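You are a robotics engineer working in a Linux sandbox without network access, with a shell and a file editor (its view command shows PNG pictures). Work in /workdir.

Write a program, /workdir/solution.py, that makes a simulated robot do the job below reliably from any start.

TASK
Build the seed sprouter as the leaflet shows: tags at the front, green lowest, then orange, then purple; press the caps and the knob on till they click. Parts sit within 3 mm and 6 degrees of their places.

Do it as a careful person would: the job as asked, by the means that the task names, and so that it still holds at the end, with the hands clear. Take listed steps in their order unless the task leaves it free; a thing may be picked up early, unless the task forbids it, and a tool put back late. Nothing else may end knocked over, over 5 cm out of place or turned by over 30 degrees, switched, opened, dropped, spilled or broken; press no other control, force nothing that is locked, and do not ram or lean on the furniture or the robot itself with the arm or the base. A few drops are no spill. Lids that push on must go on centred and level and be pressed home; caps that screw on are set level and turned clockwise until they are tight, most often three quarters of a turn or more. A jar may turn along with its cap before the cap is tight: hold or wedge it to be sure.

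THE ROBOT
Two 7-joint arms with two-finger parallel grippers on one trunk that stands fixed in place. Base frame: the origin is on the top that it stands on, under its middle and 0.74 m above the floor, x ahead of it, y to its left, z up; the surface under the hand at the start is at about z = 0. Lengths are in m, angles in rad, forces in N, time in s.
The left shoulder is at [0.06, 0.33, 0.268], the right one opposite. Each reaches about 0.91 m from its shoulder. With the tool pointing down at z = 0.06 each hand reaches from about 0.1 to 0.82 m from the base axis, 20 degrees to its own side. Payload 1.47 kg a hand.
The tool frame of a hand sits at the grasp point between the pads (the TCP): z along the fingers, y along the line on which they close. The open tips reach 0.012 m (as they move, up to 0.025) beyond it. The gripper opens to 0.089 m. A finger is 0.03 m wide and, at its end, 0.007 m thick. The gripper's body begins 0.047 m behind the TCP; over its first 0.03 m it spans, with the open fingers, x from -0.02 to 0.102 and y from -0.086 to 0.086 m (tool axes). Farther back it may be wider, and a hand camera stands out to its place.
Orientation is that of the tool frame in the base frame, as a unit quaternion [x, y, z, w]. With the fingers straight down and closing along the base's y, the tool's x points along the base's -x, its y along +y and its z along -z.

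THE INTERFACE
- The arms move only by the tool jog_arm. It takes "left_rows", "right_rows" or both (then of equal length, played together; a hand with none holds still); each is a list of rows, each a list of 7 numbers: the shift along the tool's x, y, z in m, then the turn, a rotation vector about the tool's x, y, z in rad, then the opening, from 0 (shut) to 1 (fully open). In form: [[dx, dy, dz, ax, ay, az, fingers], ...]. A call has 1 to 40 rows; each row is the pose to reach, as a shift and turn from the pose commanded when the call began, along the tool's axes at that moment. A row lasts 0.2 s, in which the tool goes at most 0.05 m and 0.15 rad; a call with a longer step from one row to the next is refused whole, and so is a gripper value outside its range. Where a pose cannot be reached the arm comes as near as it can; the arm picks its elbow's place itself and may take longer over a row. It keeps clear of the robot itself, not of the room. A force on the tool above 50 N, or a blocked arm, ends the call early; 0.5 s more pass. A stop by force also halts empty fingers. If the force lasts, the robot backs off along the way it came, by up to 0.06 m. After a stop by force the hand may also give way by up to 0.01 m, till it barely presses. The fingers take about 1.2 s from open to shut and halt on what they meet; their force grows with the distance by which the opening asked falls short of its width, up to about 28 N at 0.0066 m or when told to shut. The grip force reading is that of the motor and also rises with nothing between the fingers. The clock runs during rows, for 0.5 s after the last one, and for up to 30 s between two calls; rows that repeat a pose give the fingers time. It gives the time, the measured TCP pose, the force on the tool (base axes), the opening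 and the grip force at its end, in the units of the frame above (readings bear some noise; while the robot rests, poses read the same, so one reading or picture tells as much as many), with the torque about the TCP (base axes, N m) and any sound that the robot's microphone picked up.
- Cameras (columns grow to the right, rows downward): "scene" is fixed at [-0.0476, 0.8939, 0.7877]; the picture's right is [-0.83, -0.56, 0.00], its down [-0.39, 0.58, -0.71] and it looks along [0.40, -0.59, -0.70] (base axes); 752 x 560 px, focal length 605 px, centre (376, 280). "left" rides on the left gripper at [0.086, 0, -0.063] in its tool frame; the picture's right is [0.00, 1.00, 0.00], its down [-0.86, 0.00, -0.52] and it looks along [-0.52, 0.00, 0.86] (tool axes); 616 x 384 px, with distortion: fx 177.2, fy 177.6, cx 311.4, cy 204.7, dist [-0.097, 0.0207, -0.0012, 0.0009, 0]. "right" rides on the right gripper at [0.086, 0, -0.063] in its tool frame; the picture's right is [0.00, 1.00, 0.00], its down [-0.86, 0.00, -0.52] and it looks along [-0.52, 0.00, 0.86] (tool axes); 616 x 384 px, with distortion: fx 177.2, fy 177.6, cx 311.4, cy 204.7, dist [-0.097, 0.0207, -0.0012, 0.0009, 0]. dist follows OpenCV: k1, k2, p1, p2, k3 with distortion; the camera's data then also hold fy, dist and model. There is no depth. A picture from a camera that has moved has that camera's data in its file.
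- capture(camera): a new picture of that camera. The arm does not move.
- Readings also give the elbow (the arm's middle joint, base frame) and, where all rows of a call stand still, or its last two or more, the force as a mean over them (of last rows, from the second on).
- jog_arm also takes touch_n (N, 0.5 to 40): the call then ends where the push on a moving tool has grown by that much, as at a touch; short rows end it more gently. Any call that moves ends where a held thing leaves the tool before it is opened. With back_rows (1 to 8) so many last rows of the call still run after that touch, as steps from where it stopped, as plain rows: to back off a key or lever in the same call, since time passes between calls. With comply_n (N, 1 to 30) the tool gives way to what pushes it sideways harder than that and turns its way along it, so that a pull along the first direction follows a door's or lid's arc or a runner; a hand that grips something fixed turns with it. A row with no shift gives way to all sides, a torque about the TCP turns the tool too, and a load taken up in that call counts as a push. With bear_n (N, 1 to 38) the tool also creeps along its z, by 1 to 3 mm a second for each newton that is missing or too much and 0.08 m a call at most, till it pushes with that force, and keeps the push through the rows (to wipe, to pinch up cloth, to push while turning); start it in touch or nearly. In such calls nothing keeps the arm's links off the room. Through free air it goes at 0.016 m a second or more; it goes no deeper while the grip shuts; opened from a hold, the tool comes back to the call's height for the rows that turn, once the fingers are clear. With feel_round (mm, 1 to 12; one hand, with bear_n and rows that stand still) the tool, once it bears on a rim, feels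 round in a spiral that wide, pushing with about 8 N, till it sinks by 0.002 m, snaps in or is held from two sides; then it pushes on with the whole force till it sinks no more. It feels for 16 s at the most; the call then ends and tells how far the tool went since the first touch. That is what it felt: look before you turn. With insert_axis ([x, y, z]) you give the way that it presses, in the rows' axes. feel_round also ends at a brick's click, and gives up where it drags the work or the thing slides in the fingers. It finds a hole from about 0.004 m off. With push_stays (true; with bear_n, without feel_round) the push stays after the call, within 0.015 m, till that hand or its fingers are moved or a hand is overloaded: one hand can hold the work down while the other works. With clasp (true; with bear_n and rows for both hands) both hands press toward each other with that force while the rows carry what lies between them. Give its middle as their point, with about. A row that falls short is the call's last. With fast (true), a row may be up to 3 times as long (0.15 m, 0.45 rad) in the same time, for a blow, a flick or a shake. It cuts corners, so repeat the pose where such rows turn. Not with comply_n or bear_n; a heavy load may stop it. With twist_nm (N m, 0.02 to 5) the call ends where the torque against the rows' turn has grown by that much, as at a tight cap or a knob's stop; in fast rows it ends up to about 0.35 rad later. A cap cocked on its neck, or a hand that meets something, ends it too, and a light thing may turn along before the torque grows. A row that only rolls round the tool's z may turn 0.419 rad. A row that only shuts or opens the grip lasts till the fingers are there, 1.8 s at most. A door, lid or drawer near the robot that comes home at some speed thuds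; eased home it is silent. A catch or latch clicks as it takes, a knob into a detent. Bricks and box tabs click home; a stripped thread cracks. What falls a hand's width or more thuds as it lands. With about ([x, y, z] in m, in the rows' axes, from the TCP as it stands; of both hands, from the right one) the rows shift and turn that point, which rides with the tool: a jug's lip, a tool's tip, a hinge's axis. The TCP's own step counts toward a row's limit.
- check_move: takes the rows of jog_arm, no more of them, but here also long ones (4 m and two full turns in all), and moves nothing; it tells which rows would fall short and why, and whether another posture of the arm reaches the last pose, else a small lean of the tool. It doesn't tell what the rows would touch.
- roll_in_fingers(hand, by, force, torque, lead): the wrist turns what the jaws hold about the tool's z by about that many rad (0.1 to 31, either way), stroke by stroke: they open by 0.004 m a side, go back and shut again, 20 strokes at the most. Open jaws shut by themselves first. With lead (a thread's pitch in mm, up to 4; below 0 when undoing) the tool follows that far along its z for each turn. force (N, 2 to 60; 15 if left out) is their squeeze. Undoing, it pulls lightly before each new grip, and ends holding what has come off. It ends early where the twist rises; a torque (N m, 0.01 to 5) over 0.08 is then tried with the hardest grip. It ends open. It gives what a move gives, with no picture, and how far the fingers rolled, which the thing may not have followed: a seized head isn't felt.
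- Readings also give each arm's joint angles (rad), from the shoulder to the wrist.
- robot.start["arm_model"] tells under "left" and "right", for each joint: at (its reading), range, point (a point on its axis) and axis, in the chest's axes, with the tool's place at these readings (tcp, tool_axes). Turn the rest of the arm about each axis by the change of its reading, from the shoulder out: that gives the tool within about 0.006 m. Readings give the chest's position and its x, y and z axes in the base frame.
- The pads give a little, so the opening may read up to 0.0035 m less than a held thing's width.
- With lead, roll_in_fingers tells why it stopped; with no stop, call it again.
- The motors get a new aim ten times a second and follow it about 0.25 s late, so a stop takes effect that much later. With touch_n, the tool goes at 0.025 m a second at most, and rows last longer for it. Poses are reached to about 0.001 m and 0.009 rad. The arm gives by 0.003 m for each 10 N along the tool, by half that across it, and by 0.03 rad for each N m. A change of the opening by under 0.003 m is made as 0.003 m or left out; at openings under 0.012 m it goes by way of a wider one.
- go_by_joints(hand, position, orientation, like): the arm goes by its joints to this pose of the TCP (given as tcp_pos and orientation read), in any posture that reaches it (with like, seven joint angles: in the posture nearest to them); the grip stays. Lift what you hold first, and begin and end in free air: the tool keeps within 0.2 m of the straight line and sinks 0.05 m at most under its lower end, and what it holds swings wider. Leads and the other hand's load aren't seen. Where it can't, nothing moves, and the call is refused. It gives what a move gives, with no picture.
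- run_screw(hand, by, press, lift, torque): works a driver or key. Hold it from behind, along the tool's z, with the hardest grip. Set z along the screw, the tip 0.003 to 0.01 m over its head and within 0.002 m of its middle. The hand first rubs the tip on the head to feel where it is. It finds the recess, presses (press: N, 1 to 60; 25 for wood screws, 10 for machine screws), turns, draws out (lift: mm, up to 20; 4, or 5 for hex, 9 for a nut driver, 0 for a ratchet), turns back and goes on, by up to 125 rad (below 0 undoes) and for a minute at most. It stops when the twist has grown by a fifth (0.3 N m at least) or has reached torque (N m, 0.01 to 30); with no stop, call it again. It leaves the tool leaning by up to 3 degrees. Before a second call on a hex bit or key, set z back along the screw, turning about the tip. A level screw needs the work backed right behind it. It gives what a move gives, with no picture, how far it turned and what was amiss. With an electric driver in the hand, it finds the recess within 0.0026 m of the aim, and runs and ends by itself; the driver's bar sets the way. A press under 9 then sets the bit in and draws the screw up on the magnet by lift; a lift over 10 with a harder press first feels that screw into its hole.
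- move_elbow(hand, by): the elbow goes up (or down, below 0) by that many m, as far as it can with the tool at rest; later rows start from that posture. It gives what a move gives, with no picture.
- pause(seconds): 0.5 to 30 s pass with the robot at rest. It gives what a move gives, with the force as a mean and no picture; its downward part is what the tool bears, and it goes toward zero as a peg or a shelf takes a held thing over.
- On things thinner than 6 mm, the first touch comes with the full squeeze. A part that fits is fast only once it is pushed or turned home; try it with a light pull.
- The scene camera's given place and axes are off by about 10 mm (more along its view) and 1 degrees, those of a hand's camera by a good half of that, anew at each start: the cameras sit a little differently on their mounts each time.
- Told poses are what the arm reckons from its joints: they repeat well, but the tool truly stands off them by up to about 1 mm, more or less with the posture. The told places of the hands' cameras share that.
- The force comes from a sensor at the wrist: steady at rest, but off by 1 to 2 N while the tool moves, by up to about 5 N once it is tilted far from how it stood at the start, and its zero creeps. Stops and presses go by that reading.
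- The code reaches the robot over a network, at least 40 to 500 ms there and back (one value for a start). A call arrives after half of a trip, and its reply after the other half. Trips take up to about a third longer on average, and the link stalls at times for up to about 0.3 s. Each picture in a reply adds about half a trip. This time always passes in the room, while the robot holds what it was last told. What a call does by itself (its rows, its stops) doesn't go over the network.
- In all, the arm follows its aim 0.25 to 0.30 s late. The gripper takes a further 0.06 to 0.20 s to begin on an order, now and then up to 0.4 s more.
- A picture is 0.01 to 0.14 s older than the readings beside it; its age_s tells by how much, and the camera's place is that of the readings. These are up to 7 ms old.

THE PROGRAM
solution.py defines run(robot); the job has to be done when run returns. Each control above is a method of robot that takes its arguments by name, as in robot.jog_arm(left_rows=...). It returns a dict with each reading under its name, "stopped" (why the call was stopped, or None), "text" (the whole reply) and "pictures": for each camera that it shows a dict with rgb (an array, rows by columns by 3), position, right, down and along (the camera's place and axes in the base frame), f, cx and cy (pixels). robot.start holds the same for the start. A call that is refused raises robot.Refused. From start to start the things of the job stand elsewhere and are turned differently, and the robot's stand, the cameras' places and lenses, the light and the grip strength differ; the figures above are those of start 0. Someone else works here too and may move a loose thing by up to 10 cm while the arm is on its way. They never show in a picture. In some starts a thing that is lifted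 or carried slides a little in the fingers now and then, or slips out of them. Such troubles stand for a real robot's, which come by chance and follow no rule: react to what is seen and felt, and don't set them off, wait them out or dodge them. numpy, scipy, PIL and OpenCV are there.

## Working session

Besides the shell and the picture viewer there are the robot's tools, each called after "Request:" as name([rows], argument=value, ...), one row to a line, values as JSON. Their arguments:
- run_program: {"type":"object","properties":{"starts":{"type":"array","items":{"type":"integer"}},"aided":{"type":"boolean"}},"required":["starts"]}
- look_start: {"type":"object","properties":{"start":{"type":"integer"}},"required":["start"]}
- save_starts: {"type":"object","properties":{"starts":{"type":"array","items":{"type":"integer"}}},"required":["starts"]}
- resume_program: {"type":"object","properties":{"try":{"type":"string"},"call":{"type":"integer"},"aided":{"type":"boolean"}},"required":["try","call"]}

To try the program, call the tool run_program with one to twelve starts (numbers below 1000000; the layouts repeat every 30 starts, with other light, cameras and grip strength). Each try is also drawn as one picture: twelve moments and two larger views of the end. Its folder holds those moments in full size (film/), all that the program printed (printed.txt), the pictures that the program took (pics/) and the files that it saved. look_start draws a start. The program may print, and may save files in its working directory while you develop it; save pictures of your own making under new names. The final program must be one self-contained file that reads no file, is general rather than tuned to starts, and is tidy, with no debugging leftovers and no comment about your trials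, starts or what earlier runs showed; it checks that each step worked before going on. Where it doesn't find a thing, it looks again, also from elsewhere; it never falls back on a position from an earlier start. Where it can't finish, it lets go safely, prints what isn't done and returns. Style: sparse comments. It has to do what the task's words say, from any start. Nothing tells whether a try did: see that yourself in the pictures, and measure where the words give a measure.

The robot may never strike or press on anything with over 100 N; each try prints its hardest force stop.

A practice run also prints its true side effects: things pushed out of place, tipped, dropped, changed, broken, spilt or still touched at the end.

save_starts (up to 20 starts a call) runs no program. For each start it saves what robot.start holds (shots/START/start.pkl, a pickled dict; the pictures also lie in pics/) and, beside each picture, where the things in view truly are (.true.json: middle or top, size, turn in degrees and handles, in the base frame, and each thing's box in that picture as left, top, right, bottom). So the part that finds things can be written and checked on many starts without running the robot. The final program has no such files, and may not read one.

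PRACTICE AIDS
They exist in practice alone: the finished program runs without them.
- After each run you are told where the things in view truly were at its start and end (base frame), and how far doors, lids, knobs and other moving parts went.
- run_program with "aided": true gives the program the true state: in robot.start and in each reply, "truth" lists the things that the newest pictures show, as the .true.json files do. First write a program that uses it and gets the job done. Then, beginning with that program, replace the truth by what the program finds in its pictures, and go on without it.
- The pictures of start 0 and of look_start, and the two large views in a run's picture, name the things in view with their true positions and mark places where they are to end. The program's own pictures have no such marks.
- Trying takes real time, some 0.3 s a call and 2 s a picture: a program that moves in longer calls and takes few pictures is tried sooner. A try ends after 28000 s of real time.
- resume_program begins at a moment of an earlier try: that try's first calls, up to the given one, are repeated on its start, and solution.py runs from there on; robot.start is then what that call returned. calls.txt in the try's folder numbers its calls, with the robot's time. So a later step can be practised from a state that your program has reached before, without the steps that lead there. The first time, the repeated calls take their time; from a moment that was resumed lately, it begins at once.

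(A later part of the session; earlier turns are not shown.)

```bash
cd /workdir && cat src/20*.py src/30*.py
```

```text
ON_TABLE = np.array([0.02, 0.02, 1e-6, 1e-6, 1e-6, 0.2])
EDGE_ON = np.array([2e-5, 0.02, 1e-6, 1e-6, 1e-6, 0.2])
AT_REST = np.array([0.02, 0.02, 1e-6, 1e-6, 1e-6, 0.003])
ANY_WAY = np.array([0.02, 0.02, 0.02, 0.2, 0.2, 0.2])
UNSEEN = 0.35
MOUNT_ERROR = np.array([0.006, 0.006, 0.008, 0.012, 0.012, 0.012])


def ramp(x, zero, one):
    return np.clip((x - zero) / (one - zero), 0, 1)


def colour_maps(image):
    red, green, blue = np.log(image + 8).transpose(2, 0, 1)
    g, b, tint = green - red, blue - red, green - blue
    wood = ramp(g, -0.12, -0.22) * ramp(g, -0.75, -0.6) * ramp(tint, 0.1, 0.22)
    light = image.max(2) / np.median(np.append(image[..., 0][wood > 0.9], 170))
    plain = ramp(g, -0.22, -0.12) * ramp(g, 0.2, 0.1) * ramp(b, -0.55, -0.38)
    orange = ramp(tint, 0.4, 0.6) * ramp(image @ ORANGE / np.exp(0.35 * red), 11, 14.5)
    maps = {"wood": wood,
            "pale": ramp(g, -0.25, -0.15) * ramp(g, 0.25, 0.15) * ramp(light, 0.35, 0.65),
            "white": plain * ramp(light, 0.85, 1.1),
            "green": ramp(g, -0.15, 0.02) * ramp(tint, 0.3, 0.45),
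            "teal": ramp(g, -0.02, 0.08) * ramp(tint, 0.6, 0.45) * ramp(light, 1.05, 0.85),
            "red": ramp(g, -0.7, -0.9) * ramp(b, -0.75, -1.0),
            "purple": ramp(g, -0.3, -0.45) * ramp(tint, 0.1, -0.15),
            "orange": cv2.morphologyEx(orange, cv2.MORPH_CLOSE, np.ones((7, 7)))}
    return {name: np.float32(values) for name, values in maps.items()}


def sample(image, uv, method=cv2.INTER_LINEAR):
    return cv2.remap(image, np.float32(uv), None, method)


def lever(frame, points, gradient):
    """How a measure with this gradient changes when the points move by a twist in frame."""
    g = gradient @ frame[:3, :3]
    return np.c_[g, np.cross(apply(inv(frame), points), g)]


class Shot:
    """A hand camera's picture; free marks the pixels that the robot does not cover."""

    def __init__(self, picture, arm, links):
        self.arm = arm
        self.told = np.eye(4)
        self.told[:3] = np.transpose([picture[k] for k in ("right", "down", "along", "position")])
        self.lens = np.array([[picture["f"], 0, picture["cx"] - 0.5],
                              [0, picture["fy"], picture["cy"] - 0.5], [0, 0, 1]])
        self.dist = np.array(picture["dist"])
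        self.image = cv2.GaussianBlur(np.float32(picture["rgb"]), (0, 0), 0.6)
        self.colours = colour_maps(self.image)
        self.free = self.uncovered(arm.hand(arm.pose)[:-2], links)

    def uncovered(self, hand, links):
        rows, columns = self.image.shape[:2]
        uv = np.dstack(np.meshgrid(np.arange(0.5, columns, 2), np.arange(0.5, rows, 2)))
        rays = cv2.undistortPoints(uv.reshape(-1, 1, 2), self.lens, self.dist)[:, 0]
        rays = np.c_[rays, np.ones(len(rays))]
        rays /= norm(rays, axis=1, keepdims=True)

        def covered(balls, grow):
            centres = apply(inv(self.pose), balls[:, :3])
            limit = np.sqrt(np.maximum((centres ** 2).sum(1) - (balls[:, 3] + grow) ** 2, 0))
            hit = (rays @ centres.T > limit).any(1).reshape(uv.shape[:2])
            return cv2.resize(np.uint8(hit), (columns, rows), interpolation=cv2.INTER_NEAREST)

        fingers = cv2.dilate(covered(hand, 0.012) & (self.image.max(2) < 40), np.ones((5, 5)))
        free = np.float32((fingers | covered(hand, 0.002) | covered(links, -0.005)) == 0)
        free[:3] = free[-45:] = free[:, :3] = free[:, -3:] = 0
        return free

    @property
    def pose(self):
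        return self.told @ twist(self.arm.mount)

    @property
    def eye(self):
        return self.pose[:3, 3]

    def project(self, points):
        q = apply(inv(self.pose), points)
        x, y = (np.clip(q[..., k] / np.maximum(q[..., 2], 1e-6), -5, 5) for k in (0, 1))
        k1, k2, p1, p2, k3 = self.dist
        r = x * x + y * y
        scale = 1 + r * (k1 + r * (k2 + r * k3)) + 2 * (p1 * y + p2 * x)
        bent = np.stack([x * scale + p2 * r, y * scale + p1 * r], -1)
        return bent @ self.lens[:2, :2] + self.lens[:2, 2]

    def outline(self, corners):
        """Points along the silhouette of a convex body, and its direction at each."""
        q = apply(inv(self.pose), corners)
        if q[:, 2].min() < 0.01:
            return np.zeros((2, 0, 3))
        a = corners[cv2.convexHull(np.float32(q[:, :2] / q[:, 2:]), returnPoints=False)[:, 0]]
        b = np.roll(a, -1, axis=0)
        lengths = np.minimum(norm(self.project(b) - self.project(a), axis=1), 160) + 1e-9
        along = np.arange(1.5, lengths.sum(), 3)
        side = np.searchsorted(lengths.cumsum(), along)
        rest = (lengths.cumsum()[side] - along) / lengths[side]
        return b[side] - (b - a)[side] * rest[:, None], (b - a)[side]

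    def edges(self, thing, own, others, radius):
        """The thing's edge points in view: gradient and offset (px) to the picture's edges."""
        eye = self.eye
        close = radius <= 3 and norm(thing.middle - eye) < 0.25
        pieces = []
        for figures, depth in ((thing.kind.bodies, 2), (thing.kind.marks * int(close), 1)):
            for corners, contrast in figures:
                points, ways = self.outline(apply(thing.pose, corners))
                keep = ~own.hide(eye, eye + (points - eye) * depth, -0.6 * MM)
                pieces.append(np.c_[points, ways, np.tile(contrast, (len(points), 1))][keep])
        pieces = np.vstack(pieces + [np.zeros((0, 9))])
        if len(pieces):
            free = sample(self.free, self.project(pieces[None, :, :3]))[0] > 0.99
            pieces = pieces[free & ~others.hide(eye, pieces[:, :3], MM)]
        if not len(pieces):
            return None
        points, ways, contrast = np.hsplit(pieces, 3)
        uv = self.project(points)
        outward = (self.project(points + 1e-3 * ways) - uv)[:, ::-1] * [1, -1]
        outward /= norm(outward, axis=1, keepdims=True) + 1e-12
        steps = np.arange(-radius - 1, radius + 1.01, 0.25)
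        profile = sample(self.image, uv[:, None] + steps[:, None] * outward[:, None], cv2.INTER_CUBIC)
        rise = np.einsum("nsc,nc->ns", profile[:, :-4] - profile[:, 4:], contrast)
        before, at, after, steps = rise[:, :-2], rise[:, 1:-1], rise[:, 2:], steps[3:-3]
        merit = at * np.exp(-0.5 * (steps / radius) ** 2) * (at >= np.maximum(before, after)) * (at > 6)
        best = np.arange(len(points)), merit.argmax(1)
        bend = np.minimum(before - 2 * at + after, -1e-6)[best]
        offset = steps[best[1]] + 0.125 * (before - after)[best] / bend
        gradient = np.transpose([((self.project(points + 1e-5 * e) - uv) * outward).sum(1) / 1e-5
                                 for e in np.eye(3)])
        return points, gradient, np.where(merit[best] > 0, offset, 1e3)


def move_group(group, T):
    for thing in group:
        thing.pose = T @ thing.pose


def adjust(groups, shots, scene, radii, freedom=ON_TABLE, frame=None, arms=()):
    """Fit rigid groups of things, and the camera mounts of arms, to the edges in the shots.

    Returns the share of each group's visible outline that lies on an edge.
    """
    sigma = np.concatenate([freedom] * len(groups) + [MOUNT_ERROR] * len(arms))
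    total = np.concatenate([np.zeros(6 * len(groups))] + [arm.mount for arm in arms])
    for radius in radii:
        frames = [shift(*g[0].middle) if frame is None else frame for g in groups]
        rows = [np.zeros((0, len(sigma) + 2))]
        for k, thing in [(k, thing) for k, group in enumerate(groups) for thing in group]:
            others = Boxes([t for t in {*scene, *groups[k]} if t is not thing])
            own = Boxes([t for t in groups[k] if len(t.kind.bodies + t.kind.marks) > 1])
            for shot in shots:
                found = shot.edges(thing, own, others, radius)
                if found:
                    points, gradient, offset = found
                    block = np.zeros((len(points), len(sigma) // 6, 6))
                    block[:, k] = lever(frames[k], points, gradient)
                    if shot.arm in arms:
                        block[:, len(groups) + arms.index(shot.arm)] = -lever(shot.pose, points, gradient)
                    rows.append(np.c_[block.reshape(len(points), -1), offset, np.full(len(points), k)])
        rows = np.vstack(rows)
        J, offset, owner = rows[:, :-2], rows[:, -2], rows[:, -1]
        step = np.zeros(len(sigma))
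        for scale in radius * np.array([0.8, 0.5, 0.35, 0.25, 0.25]):
            weight = (offset < 100) / (1 + ((J @ step - offset) / scale) ** 2)
            step = np.linalg.solve(J.T * weight @ J + np.diag(sigma ** -2.0),
                                   J.T @ (weight * offset) - total / sigma ** 2)
        total += step
        for group, F, v in zip(groups, frames, step.reshape(-1, 6)):
            move_group(group, F @ twist(v) @ inv(F))
        for arm, v in zip(arms, step.reshape(-1, 6)[len(groups):]):
            arm.mount = arm.mount + v
    agrees = abs(J @ step - offset) < 1.0
    return [agrees[owner == k].sum() / ((owner == k).sum() + 2) for k in range(len(groups))]


def blend(shots, weights, colour, points):
    maps = [1 - s.colours[colour[4:]] if colour.startswith("not ") else s.colours[colour]
            for s in shots]
    values = [sample(m, shot.project(points)) for m, shot in zip(maps, shots)]
    return (np.einsum("s...,s...", weights, values) + 1e-3 * UNSEEN) / (np.sum(weights, 0) + 1e-3)


def steepness(shot, points, facing=EZ):
    way = shot.eye - points
    cosine = np.maximum(way @ facing / norm(way, axis=-1), 0)
    return sample(shot.free, shot.project(points)) * cosine ** 6


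def coverage(shots, boxes, colour, points, facing=EZ):
    """How much of these points is seen in that colour."""
    weights = [steepness(s, points[None], facing) * ~boxes.hide(s.eye, points, -0.6 * MM)
               for s in shots]
    return blend(shots, weights, colour, points[None]).mean()


def paint_of(group):
    """Colours and where they are to be seen; small parts stand out against what they lie on."""
    first = group[0]
    # From afar, the orange tag cannot be told from the rack's wood.
    group = [t for t in group if t.kind is not TAGS[1]] if first.kind is RACK else [first]
    paint = [(colour, apply(t.pose, points)) for t in group for colour, points in t.kind.paint]
    if len(paint) == 1 and first.kind is not RACK:
        colour, points = paint[0]
        around = first.middle + dots(range(-60, 61, 3), range(-60, 61, 3), [0])
        around = around[abs(Boxes(group).distance(around) - 5 * MM) < 3 * MM]
        paint += [(colour, 2 * first.middle - points),
                  ("not " + colour if first.fallen else "wood", around)]
    return [(colour, np.vstack([p for c, p in paint if c == colour])) for colour in dict(paint)]


class Chart:
    """Shots laid over the table and the supports on it and blended, steep views counting most."""

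    def __init__(self, shots, boxes, middle, reach, cell, supports=()):
        self.shots, self.cell, self.layers = shots, cell, {}
        xs, ys = (np.arange(m - r, m + r, cell) for m, r in zip(middle, reach))
        self.grid = np.stack(np.meshgrid(xs, ys, [0.0], indexing="ij"), -1)[:, :, 0]
        self.grid[..., 2] = Boxes(supports).floor(self.grid.reshape(-1, 3)).reshape(len(xs), -1)
        coarse = self.grid[2::4, 2::4] + 0.01 * EZ
        self.open = [cv2.resize(np.float32(~boxes.hide(s.eye, coarse.reshape(-1, 3), 0))
                                .reshape(coarse.shape[:2]), (len(ys), len(xs))) for s in shots]

    def layer(self, colour, z):
        if (colour, z) not in self.layers:
            points = self.grid + z * EZ
            weights = [steepness(s, points) * seen for s, seen in zip(self.shots, self.open)]
            self.layers[colour, z] = np.float32(blend(self.shots, weights, colour, points))
        return self.layers[colour, z]

    def match(self, colour, points):
        n = int(abs(points[:, :2]).max() / self.cell) + 1
        cells, levels = np.int32(np.round(points[:, :2] / self.cell)) + n, points[:, 2].round(2)
        score = 0
        for level in np.unique(levels):
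            kernel = np.zeros((2 * n + 1, 2 * n + 1), np.float32)
            np.add.at(kernel, tuple(cells[levels == level].T), 1 / len(points))
            layer = self.layer(colour, points[levels == level, 2].mean().round(3))
            score = score + cv2.filter2D(layer, -1, kernel, borderType=cv2.BORDER_CONSTANT)
        return score

    def peaks(self, group, count):
        """The level moves that bring a group onto the places which look most like it."""
        home, paint = shift(*-group[0].middle[:2]), paint_of(group)
        step, span = {CAP: (30, 180), KNOB: (45, 180), RACK: (4, 360), LEAFLET: (4, 360),
                      **dict.fromkeys(PLATES, (6, 180))}.get(group[0].kind, (6, 90))
        turns = [turn(EZ * yaw * DEG) @ home for yaw in range(0, span, step)]
        scores = np.array([np.prod([self.match(c, apply(T, p)) for c, p in paint], 0) for T in turns])
        best, found = scores.max(0), []
        for _ in range(count):
            i, j = np.unravel_index(best.argmax(), best.shape)
            if best[i, j] > 0.05:
                found.append(shift(*self.grid[i, j]) @ turns[scores[:, i, j].argmax()])
            best[norm(self.grid - self.grid[i, j], axis=2) < max(group[0].kind.radius, 0.018)] = 0
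        return found


UPPER_ARM = np.array([0.0525, 0, 0.293])
FOREARM = np.array([-0.0775, 0, 0.3425])
WRIST_TO_TCP = np.array([-0.076, 0, 0.2468])
HALF_TURN = np.diag([-1.0, -1.0, 1.0])
LOWEST = np.array([-2.6, -1.9, -1.6, 0.55, -1.9, 0.12, -2.95])
HIGHEST = np.array([2.6, 1.9, 1.6, 3.05, 1.9, 2.6, 2.95])
DOWN = turn(EX * PI)
TIP = 0.025
FULL_OPENING = 0.0888
POLE = Thing(Kind("pole", [box(-150, 52, -52, 52, 0, 70), box(-150, 72, -32, 32, 60, 103),
                           box(-150, 20, -30, 30, 103, 900)]), np.eye(4))


class Trouble(Exception):
    """A step did not go as planned."""


class Blocked(Trouble):
    """An arm cannot get to where it should."""


class Lost(Trouble):
    """A thing cannot be found."""


def about_z(a):
    c, s, o = np.cos(a), np.sin(a), np.zeros_like(a)
    return np.stack([c, -s, o, s, c, o, o, o, o + 1], -1).reshape(np.shape(a) + (3, 3))


def about_y(a):
    c, s, o = np.cos(a), np.sin(a), np.zeros_like(a)
    return np.stack([c, o, s, o, o + 1, o, -s, o, c], -1).reshape(np.shape(a) + (3, 3))


@lru_cache(64)
def hand_balls(opening):
    """Spheres (x, y, z, radius) that fill the gripper, in the tool frame."""
    w = opening / MM / 2
    half = [(x, w + 3.5, z, 3.5) for x in (-11.5, -4, 4, 11.5) for z in (21.5, 15, 9)]
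    half += [(x, w + 6, z, 6) for x in (-9, 0, 9) for z in (3, -5, -13)]
    half += [(x, w + 9, -22, 10) for x in (-8, 8)]
    half += [(0, 22 + w, -38, 16), (0, 40 + 0.65 * w, -56, 18)]
    half += [(x, 26, z, 25) for x in (-15, 15) for z in (-74, -110, -145)]
    half += [(-48, 14, z, 16) for z in (-110, -132)]
    balls = half + [(x, -y, z, r) for x, y, z, r in half] + [(60, 0, -98, 12), (88, 0, -72, 20)]
    return np.array(balls) * MM


def moved(T, balls):
    return np.c_[apply(T, balls[:, :3]), balls[:, 3]]


def ball_gap(A, B):
    return (norm(A[:, None, :3] - B[None, :, :3], axis=2) - A[:, None, 3] - B[None, :, 3]).min()


def line(A, B, step=0.04, swing=0.13):
    v = untwist(inv(A) @ B)
    n = int(max(norm(v[:3]) / step, norm(v[3:]) / swing)) + 1
    return [A @ twist(v * k / n) for k in range(1, n + 1)]


def backed(T, distance):
    """A tool pose drawn back as nearly upward as the gap between its fingers allows."""
    up = EZ - T[:3, 1] * T[2, 1]
    return shift(*up * distance / norm(up)) @ T


class Arm:
    def __init__(self, robot, side):
        self.robot, self.side = robot, side
        model = robot.start["arm_model"][side]
        self.shoulder = np.add(robot.start["chest position"], model["point"][0])
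        self.outward = np.sign(self.shoulder[1])
        self.signs = np.where(np.arange(7) % 2, 1, np.sign(model["axis"][0][2]))
        self.column = np.array([[*self.shoulder[:2], z, 0.062] for z in np.arange(0, 0.3, 0.04)])
        self.stand = np.vstack([self.column, [*self.shoulder, 0.115]])
        self.mount, self.clicked = np.zeros(6), False
        self.held = self.hold = self.first_hold = None
        self.read(robot.start)
        self.aim, self.opening = self.pose, self.width

    def read(self, reply):
        self.q = np.array(reply[self.side + "_joint angles"])
        self.pose = self.forward(self.q)[0]
        self.pose[:3, 3] = reply[self.side + "_tcp_pos"]
        self.width = reply[self.side + "_gripper_width"]
        self.force = np.array(reply[self.side + "_wrist_force"])
        if self.held:
            self.held.pose = self.pose @ self.hold

    def forward(self, q):
        """The tool pose, and spheres around the links from the shoulder out."""
        q = q * self.signs
        upper = about_z(q[0]) @ about_y(q[1]) @ about_z(q[2])
        fore = upper @ about_y(q[3])
        hand = fore @ about_z(q[4]) @ about_y(q[5])
        elbow = self.shoulder + upper @ UPPER_ARM
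        wrist = elbow + fore @ FOREARM
        T = shift(*(wrist + hand @ WRIST_TO_TCP))
        T[:3, :3] = hand @ about_z(q[6]) @ HALF_TURN
        balls = [[*(self.shoulder + upper[:, 2] * z), 0.085] for z in (0, 0.1, 0.2)]
        balls += [[*elbow, 0.115], [*(wrist - fore[:, 2] * 0.27), 0.09]]
        balls += [[*(wrist - fore[:, 2] * z), 0.075] for z in (0.18, 0.09, 0)]
        balls += [[*(T[:3, 3] - T[:3, 2] * z), 0.055] for z in (0.26, 0.19)]
        return T, np.array(balls)

    def posture(self, T):
        """The most relaxed joint angles for a tool pose and their cost, or None."""
        q7 = np.linspace(LOWEST[6], HIGHEST[6], 237)
        hand = T[:3, :3] @ HALF_TURN @ about_z(-q7)
        v = (self.shoulder - T[:3, 3]) @ hand + WRIST_TO_TCP
        a, b = norm(UPPER_ARM), norm(FOREARM)
        straight = np.arctan2(*UPPER_ARM[::2]) - np.arctan2(*FOREARM[::2])
        found = []
        with np.errstate(invalid="ignore"):
            q4 = straight + np.arccos(((v * v).sum(1) - a * a - b * b) / (2 * a * b))
            u = -FOREARM - about_y(-q4) @ UPPER_ARM
            bend = np.arccos(u[:, 2] / np.hypot(v[:, 0], v[:, 2]))
            for way in (1, -1):
                q6 = wrap(np.arctan2(-v[:, 0], v[:, 2]) + way * bend)
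                w = np.einsum("nij,nj->ni", about_y(q6), v)
                q5 = wrap(np.arctan2(0, u[:, 0]) - np.arctan2(w[:, 1], w[:, 0]))
                R = hand @ about_y(-q6) @ about_z(-q5) @ about_y(-q4)
                for s in (1, -1):
                    found.append(np.c_[np.arctan2(s * R[:, 1, 2], s * R[:, 0, 2]),
                                       s * np.arccos(R[:, 2, 2]),
                                       np.arctan2(s * R[:, 2, 1], -s * R[:, 2, 0]), q4, q5, q6, q7])
        Q = np.vstack(found)
        # With the upper arm upright, joints 1 and 3 share an axis.
        share = Q[:, 2] * (abs(Q[:, 1]) < 0.06)
        Q[:, 0], Q[:, 2] = wrap(Q[:, 0] + share), Q[:, 2] - share
        Q[:, 1] *= np.cos(share)
        Q = Q[((Q >= LOWEST) & (Q <= HIGHEST)).all(1)]
        if not len(Q):
            return None
        cost = (0.5 * Q[:, 2] ** 2 + 8 * (np.sin(Q[:, 1]) * np.sin(Q[:, 2])) ** 2
                + 0.15 * Q[:, 4] ** 2 + 2 * np.maximum(abs(Q[:, 6]) - 2.2, 0) ** 2
                + 3 * np.maximum(1.1 - Q[:, 3], 0) ** 2 + 10 * np.maximum(Q[:, 3] - 2.8, 0) ** 2
                + 8 * np.maximum(0.45 - Q[:, 5], 0) ** 2)
        return Q[cost.argmin()] * self.signs, cost.min()

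    @property
    def load(self):
        return apply(self.hold, self.held.kind.points) if self.held else None

    def hand(self, T, opening=None):
        return moved(T, hand_balls(max(self.width, self.opening) if opening is None else opening))

    def balls(self, q):
        T, links = self.forward(q)
        return np.vstack([links, self.hand(T)])

    def jog(self, poses, **options):
        """Play tool poses as rows, keeping track of the pose that is commanded."""
        for first in range(0, len(poses), 40):
            part = poses[first:first + 40]
            fingers = min(self.opening / FULL_OPENING, 1.0)
            rows = [untwist(inv(self.aim) @ T).tolist() + [float(fingers)] for T in part]
            try:
                reply = self.robot.jog_arm(**{self.side + "_rows": rows}, **options)
            except self.robot.Refused as refusal:
                raise Blocked("the %s arm fell behind" % self.side) from refusal
            self.read(reply)
            self.clicked |= any(row.startswith("heard") and ("snap" in row or "click" in row)
                                for row in reply["text"].splitlines())
            if reply["stopped"]:
                way = [T for A, B in zip([self.aim] + part, part) for T in line(A, B, 0.3 * MM, 0.01)]
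                self.aim = min(way, key=lambda T: np.dot(gap(T, self.pose), (1, 0.1)))
            else:
                self.aim = part[-1]
            error = untwist(inv(self.aim) @ self.pose)
            if norm(self.force) < 3 and not reply["stopped"]:
                astray = norm(error[:3]) > 1.5 * MM or norm(error[3:]) > 0.015
                self.aim = self.aim @ twist(error * (1 if astray else 0.2))
            if self.held and (self.width < 1.2 * MM or "left the tool" in reply["text"]):
                thing, self.held = self.held, None
                thing.astray = True
                raise Trouble("the %s left the fingers" % thing.kind.name)
            if reply["stopped"]:
                break
        return reply

    def follow(self, poses):
        reply = self.jog(poses)
        distance, angle = gap(self.pose, poses[-1])
        if reply["stopped"] or distance > 6 * MM or angle > 0.04:
            self.aim = self.pose
            raise Blocked("the %s arm did not arrive (%s)" % (self.side, reply["stopped"]))

    def move(self, *stops, step=0.04):
        self.follow([T for A, B in zip((self.aim,) + stops, stops) for T in line(A, B, step)])

    def feel(self, T, force, step=2 * MM):
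        """Go slowly toward T until the push has grown by force."""
        return self.jog(line(self.aim, T, step), touch_n=force)

    def press(self, limit, travel):
        """Push down a little harder each time until something clicks, then ease off."""
        lowest, zero = self.aim[2, 3] - travel, self.force[2]
        for _ in range(20):
            if self.clicked or self.force[2] - zero > limit or self.pose[2, 3] < lowest:
                break
            if self.jog([raised(self.aim, -1.5 * MM)] * 2)["stopped"]:
                break
            self.note("press", self.force, (self.pose[2, 3] - lowest) / MM)
        self.jog([raised(self.aim, self.pose[2, 3] - self.aim[2, 3])])

    def grip(self, opening):
        self.opening = opening
        return self.jog([self.aim])
```

```bash
cd /workdir && cat src/40*.py src/50*.py
```

```text
def tool_down(x, y, z, camera_side):
    return flat(x, y, z, camera_side) @ DOWN


class Room:
    """What stands on the table, and how the arms get around it."""

    def __init__(self, robot):
        self.robot = robot
        self.arms = [Arm(robot, "left"), Arm(robot, "right")]
        self.things = []

    def other(self, arm):
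        return self.arms[arm is self.arms[0]]

    def obstacles(self, *ignored, extra=()):
        skip = ignored + tuple(arm.held for arm in self.arms)
        return Boxes([t for t in self.things if t not in skip] + [POLE, *extra])

    def clearance(self, arm, q, boxes, T=None, opening=None, load=None):
        """Least room around an arm and its load, leaving out the other arm's moving links."""
        reached, links = arm.forward(q)
        T = reached if T is None else T
        load = np.zeros((0, 4)) if load is None else np.c_[apply(T, load), np.zeros(len(load))]
        balls = np.vstack([links[3:], arm.hand(T, opening), load])
        room = np.minimum(boxes.distance(balls[:, :3]), balls[:, 2]) - balls[:, 3]
        # The controller keeps the hand off the robot as if it were wide open.
        hand = np.vstack([arm.hand(T, FULL_OPENING), load])
        own = np.vstack([arm.column, links[:3] - [0, 0, 0, 0.02]])
        return min(room.min(), ball_gap(hand, own) - 0.012,
                   ball_gap(links[6:], arm.stand) + 0.02,
                   ball_gap(np.vstack([links[3:], hand]), self.other(arm).stand) - 0.012)

    def waypoints(self, arm, goal, limit):
        """Postures to pass after the start and before the goal, the plainest choices first."""
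        def above(T, z, pull, swing):
            inward = np.r_[(arm.shoulder - T[:3, 3])[:2], 0]
            T = shift(*np.cross(inward, EZ) * swing / norm(inward)) @ raised(T, max(z - T[2, 3], 0))
            for share in np.linspace(pull, 1, 6):
                found = arm.posture(shift(*inward * (1 - 0.4 / norm(inward)) * share) @ T)
                if found and found[1] < limit:
                    return [found[0]]
            return []

        yield [], []
        for swing, pull, z in product((0, 0.1, -0.1), (0, 1), (0.14, 0.2, 0.26, 0.32, 0.38)):
            yield [above(T, z, pull, swing) if swing or pull or T[2, 3] < z else []
                   for T in (arm.pose, goal)]

    def route(self, arm, goal):
        """Joint angles along a clear way to goal."""
        end = arm.posture(goal)
        if end is None:
            raise Blocked("the %s arm cannot reach that far" % arm.side)
        boxes, load = self.obstacles(), arm.load
        rooms = np.array([self.clearance(arm, q, boxes, load=load) for q in (arm.q, end[0])])
        ends = np.array([arm.pose[:3, 3], goal[:3, 3]])

        def clear(q, margin):
            away = norm(arm.forward(q)[0][:3, 3] - ends, axis=1)
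            need = min(margin, *(rooms - 4 * MM + 4 * margin * away))
            return self.clearance(arm, q, boxes, load=load) >= need

        rolls, margins = (None, 0.5, 1, 0), [0.015] if arm.held else [0.03, 0.012]
        for roll_at, margin in [*product(rolls, margins), *product(rolls, [0.005])]:
            for first, last in self.waypoints(arm, goal, end[1] + 1.5):
                out, back, way = [arm.q] + first, last + [end[0]], []
                if roll_at is not None:
                    q = out[-1] + roll_at * (back[0] - out[-1])
                    out += [np.r_[q[:6], out[-1][6]], np.r_[q[:6], back[0][6]]]
                for a, b in zip(out + back, out[1:] + back):
                    length = gap(arm.forward(a)[0], arm.forward(b)[0])[0]
                    n = int(max(abs(b - a).max() / 0.12, length / 0.03)) + 1
                    way += list(np.linspace(a, b, n + 1)[1:])
                if all(clear(q, margin) for q in way):
                    return way
        raise Blocked("no clear way for the %s arm" % arm.side)

    def make_way(self, arm, postures):
        """Swing the other arm aside if it stands near these postures of arm."""
        other = self.other(arm)
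        swept = np.vstack([arm.balls(q) for q in postures])
        best, choice = ball_gap(swept, other.balls(other.q)[3:]), None
        for bearing in np.array([0, 25, 45, 65, 85]) * DEG * other.outward:
            if best > (0.09 if choice is None else 0.16):
                break
            x, y = other.shoulder[:2] + 0.38 * np.array([np.cos(bearing), np.sin(bearing)])
            roll = np.clip(other.q[6] * other.signs[6], -2, 2)
            T = tool_down(x, y, 0.34, bearing - roll)
            room = ball_gap(swept, other.balls(other.posture(T)[0])[3:])
            if room > best + 0.01:
                best, choice = room, T
        if choice is not None:
            self.drive(other, self.route(other, choice), choice)

    def drive(self, arm, way, goal):
        stops = [arm.forward(q)[0] for q in way[:-1]] + [goal]
        arm.follow([T for A, B in zip([arm.aim] + stops, stops) for T in line(A, B, 0.045, 0.14)])
        if norm(arm.forward(arm.q)[1][3] - arm.forward(way[-1])[1][3]) > 0.06:
            try:
                arm.read(self.robot.go_by_joints(
                    hand=arm.side, position=goal[:3, 3].tolist(), like=way[-1].tolist(),
                    orientation=Rotation.from_matrix(goal[:3, :3]).as_quat().tolist()))
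                arm.aim = arm.pose
            except self.robot.Refused:
                pass

    def travel(self, arm, goal, then=()):
        """Go to goal; then names tool poses that are to follow from there."""
        way = self.route(arm, goal)
        later = [found[0] for found in map(arm.posture, then) if found]
        self.make_way(arm, way[::-2] + later)
        self.drive(arm, way, goal)


CAMERA = np.array([0.086, 0, -0.063])
TABLE = (0.52, 0.0), (0.6, 0.95)
OVERVIEWS = [(0.4, 0.48, -65), (0.55, 0.3, 0), (0.24, 0.06, 30), (0.58, 0.06, -160)]
SCAN = [(x, y * way) for x, way in ((0.2, 1), (0.47, -1), (0.75, 1)) for y in (-0.6, -0.2, 0.2, 0.6)]
KIT = [LEAFLET, BASIN, LID] + [SIEVE] * 3 + [TRAY] * 3 + [RACK, KNOB] + [CAP] * 3


def lying(kind):
    return shift(0, -kind.height / 2, kind.halves[0, 1]) @ turn(-EX * PI / 2)


def reversed_pose(kind, pose):
    return pose @ shift(z=kind.height) @ turn(EY * PI)


def alike(kind, pose):
    folds = min(kind.folds, 12)
    return [pose @ turn(EZ * 2 * PI * k / folds) for k in range(folds)]


def y_down(kind, pose):
    return min(alike(kind, pose), key=lambda T: round(T[2, 1], 2))


def unpacked(kind):
    """A thing as it comes, with all that stands in it."""
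    group = [Thing(kind, lying(kind) if kind is CAP else np.eye(4))]
    if kind is RACK:
        group += [Thing(DIVIDER, shift(0, y * MM, 6 * MM)) for y in SLOTS]
        group += [Thing(tag, shift(-0.087, y * MM, 6 * MM)) for tag, y in zip(TAGS, SLOTS)]
    for thing in group:
        thing.base = group[0]
    return group


def apart(thing, boxes):
    """Whether the cores of a thing's solids lie outside the boxes."""
    return boxes.distance(apply(thing.pose, thing.kind.middles)).min() > 0


def all_turns(T):
    """Downward tool orientations all round, those like T first."""
    return [tool_down(0, 0, 0, yaw_of(T) + k * PI / 4) for k in (0, 1, -1, 2, -2, 3, -3, 4)]


def table_outline(chart, parts):
    """The hull of the wood that surrounds the parts."""
    wood = cv2.erode(np.uint8(chart.layer("wood", 0.0) > 0.8), np.ones((3, 3))) > 0
    used = Boxes(parts).distance(chart.grid.reshape(-1, 3)).reshape(wood.shape) < 0.05
    labels = cv2.connectedComponents(np.uint8(wood | used))[1]
    top = wood & (labels == np.bincount(labels[wood]).argmax())
    return cv2.convexHull(np.float32(chart.grid[top][:, :2]))


class Finder(Room):
    """Keeps the room's things where the hand cameras see them."""

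    def shoot(self, arm, reply=None):
        picture = (reply or self.robot.capture(camera=arm.side))["pictures"][arm.side]
        other = self.other(arm)
        return Shot(picture, arm, np.vstack([arm.forward(arm.q)[1], arm.column,
                                             other.balls(other.q), other.column]))

    @property
    def basin(self):
        return next(t for t in self.things if t.kind is BASIN)

    def group(self, thing):
        return [t for t in self.things if t.base is thing.base]

    def rest(self, group):
        return [t for t in self.things if t not in group] + [POLE]

    def on_table(self, point):
        """How far a point lies inside the table's edge."""
        return cv2.pointPolygonTest(self.table, (float(point[0]), float(point[1])), True)

    def face(self, thing, shots, scene):
        """Turn a square part's front to where it is seen; returns whether that was plain."""
        colour, on, beside, facing = thing.kind.front
        poses, seen = [thing.pose @ turn(EZ * k * PI / 2) for k in range(4)], []
        for T in poses:
            boxes = Boxes(scene + [Thing(thing.kind, T)] * (thing.kind is not SIEVE))
            there, around = (coverage(shots, boxes, colour, apply(T, points), T[:3, :3] @ facing)
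                             for points in (on, beside))
            seen.append(there * (1 - around))
        thing.pose = poses[np.argmax(seen)]
        return max(seen) - sorted(seen)[-2] > 0.4

    def rate(self, group, shots, scene, radii=(6, 3, 2), freedom=ON_TABLE):
        """Fit a group to the shots; 0 unless its edges and colours are there."""
        support = adjust([group], shots, scene, radii, freedom)[0]
        paint = [coverage(shots, Boxes(scene), *entry) for entry in paint_of(group)]
        paint = paint[:1] * 2 if group[0].kind in PLATES else paint
        need = 0.3 if group[0].kind is CAP and min(paint) > 0.55 else 0.55
        return support * np.mean(paint) * (support > need and sorted(paint)[-2] > (0.25 if support > 0.85 else 0.42))

    def search(self, group, chart, moves, scene):
        """Put a group on the best of these places, if it is seen at any."""
        trials = []
        for T in moves:
            if Boxes(scene).distance(apply(T, [group[0].middle]) * [1, 1, 0])[0] < 3 * MM:
                continue
            for yaw in (0, 30 * DEG, -30 * DEG)[:3 if group[0].kind in (TRAY, CAP) else 1]:
                about = shift(*group[0].middle)
                trial = [Thing(t.kind, T @ about @ turn(EZ * yaw) @ inv(about) @ t.pose) for t in group]
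                if trial[0].kind.front and len(trial) == 1:
                    adjust([trial], chart.shots, scene, (8, 4))
                    self.face(trial[0], chart.shots, scene)
                trials.append((self.rate(trial, chart.shots, scene), trial))
                if trials[-1][0]:
                    break
        quality, trial = max(trials, key=lambda entry: entry[0], default=(0, []))
        for thing, found in zip(group, trial if quality else []):
            thing.pose = found.pose
        return quality

    def viewpoint(self, arm, point, turns, heights, angles=(9, 20, 32, 45)):
        """The first free tool pose whose camera sees point from that high and that far aside."""
        boxes = self.obstacles()
        for height, angle, T in product(heights, angles, turns):
            sight = CAMERA + height * np.array([-np.tan(angle * DEG), 0, 1])
            T = shift(*(point - apply(T, sight))) @ T
            found = arm.posture(T)
            if (found and found[1] < 2.5 and self.clearance(arm, found[0], boxes, load=arm.load) > 0.02
                    and not boxes.hide(apply(T, CAMERA), point[None] + 0.03 * EZ, 0)[0]):
                return T
        return None

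    def overlook(self, x, y):
        """A picture of that part of the table from high above, if an arm gets there."""
        point = np.array([x, y, 0.02])
        for arm in sorted(self.arms, key=lambda arm: norm(arm.shoulder - point)):
            T = self.viewpoint(arm, point, all_turns(arm.pose), [0.37], (15, 28, 40, 50))
            if T is not None:
                with suppress(Blocked):
                    self.travel(arm, T)
                    return self.shoot(arm)
        return None

    def scan(self, hints, ignored=(), supports=()):
        """Charts of the table, at the hinted places first and then all over."""
        places = sorted(SCAN, key=lambda place: norm(place - hints[0])) if hints else SCAN
        for place in [*hints, *places]:
            shot = self.on_table(place) > -0.25 and self.overlook(*place)
            if shot:
                yield Chart([shot], Boxes(self.rest(ignored)), place, (0.33, 0.33), 3 * MM, supports)

    def circle(self, arm, point, yaw, heights):
        """Close pictures of a point from those of its four sides that the arm gets to."""
        sides = [tool_down(0, 0, 0, yaw + k * PI / 2) for k in range(4)]
        outward = np.cross(point - arm.shoulder, EZ)
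        views = [self.viewpoint(arm, point, [T, turn(0.5 * outward) @ T], heights, (33, 24))
                 for T in sides]
        shots = []
        for T in sorted([T for T in views if T is not None],
                        key=lambda T: -arm.posture(T)[0][6] * np.sign(arm.q[6])):
            with suppress(Blocked):
                self.travel(arm, T)
                shots.append(self.shoot(arm))
        return shots

    def all_round(self, kind, middle):
        """Close pictures of a part from the handier arm and, if those are few, from the other."""
        near, shots = 0.2 if kind in LARGE else 0.16, []
        for arm in sorted(self.arms, key=lambda arm: abs(norm(arm.shoulder - middle) - 0.48)):
            if len(shots) < 2:
                arm.opening = FULL_OPENING
                shots += self.circle(arm, middle, 0, (near, near + 0.05, near + 0.1))
        return shots

    def settle(self, kind, guess, shots, scene):
        """Fits of a part near guess, lying level or leaning on something, each with its merit."""
        about, boxes = shift(*Thing(kind, guess).middle), Boxes(scene)
        for tilt, way in [(None, 0), (0, 0), *product((0.3, 0.6, 0.95), yaw_of(guess) + np.arange(8) * PI / 4)]:
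            T = about @ turn((tilt or 0) * about_z(way)[0]) @ inv(about) @ guess
            sunk = apply(guess, kind.corners)[:, 2].min() - apply(T, kind.corners)[:, 2].min()
            trial = Thing(kind, raised(T, sunk), fallen=True)
            freedom = ON_TABLE if tilt is None else ANY_WAY
            adjust([[trial]], shots, scene, (14, 9, 6, 4)[kind not in LARGE:], freedom)
            if kind.front:
                self.face(trial, shots, scene)
            merit = self.rate([trial], shots, scene, (3, 2, 2), freedom)
            points = apply(trial.pose, kind.points)
            if tilt is None:
                yield 1.12 * merit * (apart(trial, boxes) or gap(guess, trial.pose)[0] < 3 * MM), trial
            elif min(boxes.distance(points).min(), points[:, 2].min()) > -4.5 * MM:
                yield merit * apart(trial, boxes), trial

    def likely_poses(self, thing, chart, count):
        """Where a chart suggests that a single part lies, the likeliest first."""
        kind, scene, found = thing.kind, self.rest([thing]), []
        shapes = [Thing(kind, T, fallen=True) for T in [np.eye(4), lying(kind)][:2 - (kind in LARGE)]]
        poses = [T @ shape.pose for shape in shapes for T in chart.peaks([shape], count)]
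        twins = [t.middle for t in scene if t.kind is kind]
        poses = [T for T in poses if all(norm(Thing(kind, T).middle - m) > 0.012 for m in twins)]
        for T in thing.guesses + poses:
            trial = Thing(kind, T, fallen=True)
            looks = np.prod([coverage(chart.shots, Boxes(scene), *p) for p in paint_of([trial])])
            found.append((looks * adjust([[trial]], chart.shots, scene, (4, 2, 2))[0], T))
        found.sort(key=lambda entry: -entry[0])
        self.note("looks", *[(round(float(v), 2), (Thing(kind, T).middle / MM).round().tolist()) for v, T in found[:3]])
        return [T for looks, T in found
                if looks > (0.06 if self.on_table(T[:2, 3]) > -0.03 else 0.4)][:3]

    def examine(self, thing, guess, supports):
        """Check from several sides whether and how a part lies at about that pose."""
        kind, scene, middle = thing.kind, self.rest([thing]), Thing(thing.kind, guess).middle
        shots = self.all_round(kind, middle)
        if not shots:
            return False
        chart = Chart(shots, Boxes(scene), middle, [kind.radius + 0.04] * 2, 1.5 * MM, supports)
        poses = self.likely_poses(thing, chart, 1)[:2]
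        poses += [T for T in thing.guesses if gap(T, guess)[0] < 0.04]
        if kind in LARGE:
            lifted = (raised(guess, z) for z in np.arange(0.02, 0.2, 5 * MM))
            poses += [T for T in lifted if Boxes(scene).distance(apply(T, kind.points)).min() > 0][:1]
        merit, trial = max((fit for T in [guess, *poses] for fit in self.settle(kind, T, shots, scene)),
                           key=lambda fit: fit[0])
        self.note("EXAMINE", len(shots), merit)
        if merit:
            thing.pose = y_down(kind, trial.pose)
        return merit > 0

    def find_part(self, thing):
        """Search for a single part, which may have toppled or come to lie on something."""
        supports = [t for t in self.things if thing.kind not in LARGE and t.kind is not LEAFLET]
        self.note("FELL", thing.pose[:3, 3] / MM)
        thing.fallen, thing.astray, thing.checked = True, True, False
        thing.pose, seen = shift(*thing.middle[:2]), []
        for chart in self.scan([thing.middle[:2]], [thing], supports):
            for pose in self.likely_poses(thing, chart, 8):
                middle = Thing(thing.kind, pose).middle
                if all(norm(middle - point) > 0.02 for point in seen):
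                    seen.append(middle)
                    if self.examine(thing, pose, supports):
                        thing.astray = False
                        return
        raise Lost("the %s is nowhere to be seen" % thing.kind.name)

    def find_again(self, thing):
        """Search the table for a thing, together with what it stands in."""
        if thing.base.kind not in (BASIN, RACK):
            return self.find_part(thing)
        group, shown = self.group(thing), self.shown_by(thing)
        trial = [Thing(t.kind, t.pose) for t in shown]
        for chart in self.scan([thing.middle[:2]], group):
            if self.search(trial, chart, chart.peaks(trial, 6), self.rest(group)):
                return move_group(group, trial[0].pose @ inv(shown[0].pose))
        raise Lost("the %s is nowhere to be seen" % thing.base.kind.name)

    def enter(self, group, chart, moves):
        found = self.search(group, chart, moves, self.rest(group))
        if found:
            self.things += group
        return found

    def overview(self):
        shots = [self.shoot(arm, self.robot.start) for arm in self.arms]
        for arm in self.arms:
            arm.move(raised(arm.aim, max(0.34 - arm.aim[2, 3], 0)))
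        for arm in self.arms:
            views = [tool_down(x, y * arm.outward, 0.33, side * DEG * arm.outward) for x, y, side in OVERVIEWS]
            for T in sorted(views, key=lambda T: -arm.posture(T)[0][6] * np.sign(arm.q[6])):
                self.travel(arm, T)
                shots.append(self.shoot(arm))
        return shots

    def take_stock(self, shots):
        """Enter what the overview shows; returns the groups it misses and places to try."""
        chart = Chart(shots, Boxes([POLE]), *TABLE, 5 * MM)
        plain = [Thing(kind, T) for kind in (BASIN, LID, SIEVE)
                 for T in chart.peaks(unpacked(kind), KIT.count(kind))]
        adjust([[t] for t in plain], shots, plain + [POLE], (8, 6, 4, 3, 2, 2), arms=self.arms)
        missing, hints = [], []
        for kind in dict.fromkeys(KIT):
            if kind in (LEAFLET, BASIN, RACK):
                chart = Chart(shots, self.obstacles(), *TABLE, (8 if kind is LEAFLET else 4) * MM)
            moves = chart.peaks(unpacked(kind), 2 * KIT.count(kind) + 2)
            groups = [unpacked(kind) for _ in range(KIT.count(kind))]
            groups = [g for g in groups if not self.enter(g, chart, moves)]
            places = [T[:2, 3] for T in moves if self.obstacles().distance(T[None, :3, 3])[0] > 0.01]
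            missing, hints = missing + groups, hints + places[:2 * len(groups)]
        return missing, hints

    def study_basin(self, shots):
        """Look at the basin from all sides, for its label and the cameras' exact mounts."""
        basin = self.basin
        close = [shot for arm in self.arms
                 for shot in self.circle(arm, basin.middle, yaw_of(basin.pose), (0.19, 0.24, 0.3))]
        plain = [[t] for t in self.things if t.kind in (BASIN, LID, SIEVE)]
        adjust(plain, shots + close, self.rest([]), (6, 3, 2, 2), arms=self.arms)
        self.face(basin, shots + close, self.rest([basin]))

    def survey(self):
        shots = self.overview()
        missing, hints = self.take_stock(shots)
        self.table = table_outline(Chart(shots, self.obstacles(), *TABLE, 0.01),
                                   [t for t in self.things if t.kind is not LEAFLET])
        for chart in self.scan(hints) if missing else ():
            missing = [g for g in missing if not self.enter(g, chart, chart.peaks(g, 6))]
            if not missing:
                break
        if missing:
            raise Trouble("not found: " + ", ".join(g[0].kind.name for g in missing))
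        self.study_basin(shots)

    def shown_by(self, thing):
        """The members by which a thing's group is recognised."""
        group = self.group(thing)
        return [t for t in group if t.kind in (BASIN, TRAY, LID)][::-1] or group

    def refine(self, thing, shot):
        """Correct a thing's group by a close picture; False if it is not seen where expected."""
        group, shown = self.group(thing), self.shown_by(thing)
        trial = [Thing(t.kind, t.pose) for t in shown]
        freedom = [AT_REST if thing.kind is BASIN else ON_TABLE]
        if thing.kind in PLATES and upright(thing.pose):
            freedom = EDGE_ON, flat(*thing.middle, yaw_of(thing.pose))
        support = adjust([trial], [shot], self.rest(group), (5, 3, 2, 2), *freedom)[0]
        self.note("refine", thing.kind.name, support, untwist(inv(shown[0].pose) @ trial[0].pose)[[0, 1, 5]] / MM)
        if support < (0.3 if thing.kind is CAP else 0.5) or norm(trial[0].middle - shown[0].middle) > 5 * MM:
            return False
        move_group(group, trial[0].pose @ inv(shown[0].pose))
        return True

    def locate(self, arm, thing, turns, angles=(9, 20, 32, 45), near=None):
        """Measure a thing from close above, searching for it if it is no longer there."""
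        group, shown = self.group(thing), self.shown_by(thing)
        thing = thing if thing.base.kind is RACK else shown[0]
        arm.opening = arm.opening if arm.held else FULL_OPENING
        near = near or (0.2 if thing.kind.radius > 0.03 else 0.15)
        heights = near, near + 0.02, near + 0.05, near + 0.12
        for yaw in (0, 0, PI, PI / 2):
            T = self.viewpoint(arm, thing.middle, [turn(EZ * yaw) @ T for T in turns], heights, angles)
            if T is None:
                T = self.viewpoint(arm, thing.middle, all_turns(turns[0]), heights)
            if T is None:
                raise Blocked("no view of the " + thing.kind.name)
            self.travel(arm, T)
            shot = self.shoot(arm)
            trial = [Thing(t.kind, t.pose, t.fallen) for t in shown]
            seen = self.rate(trial, [shot], self.rest(group), (7, 4, 2, 2))
            if seen:
                move_group(group, trial[0].pose @ inv(shown[0].pose))
                return shot
            self.find_again(thing)
        raise Trouble("the %s cannot be made out" % thing.kind.name)
```

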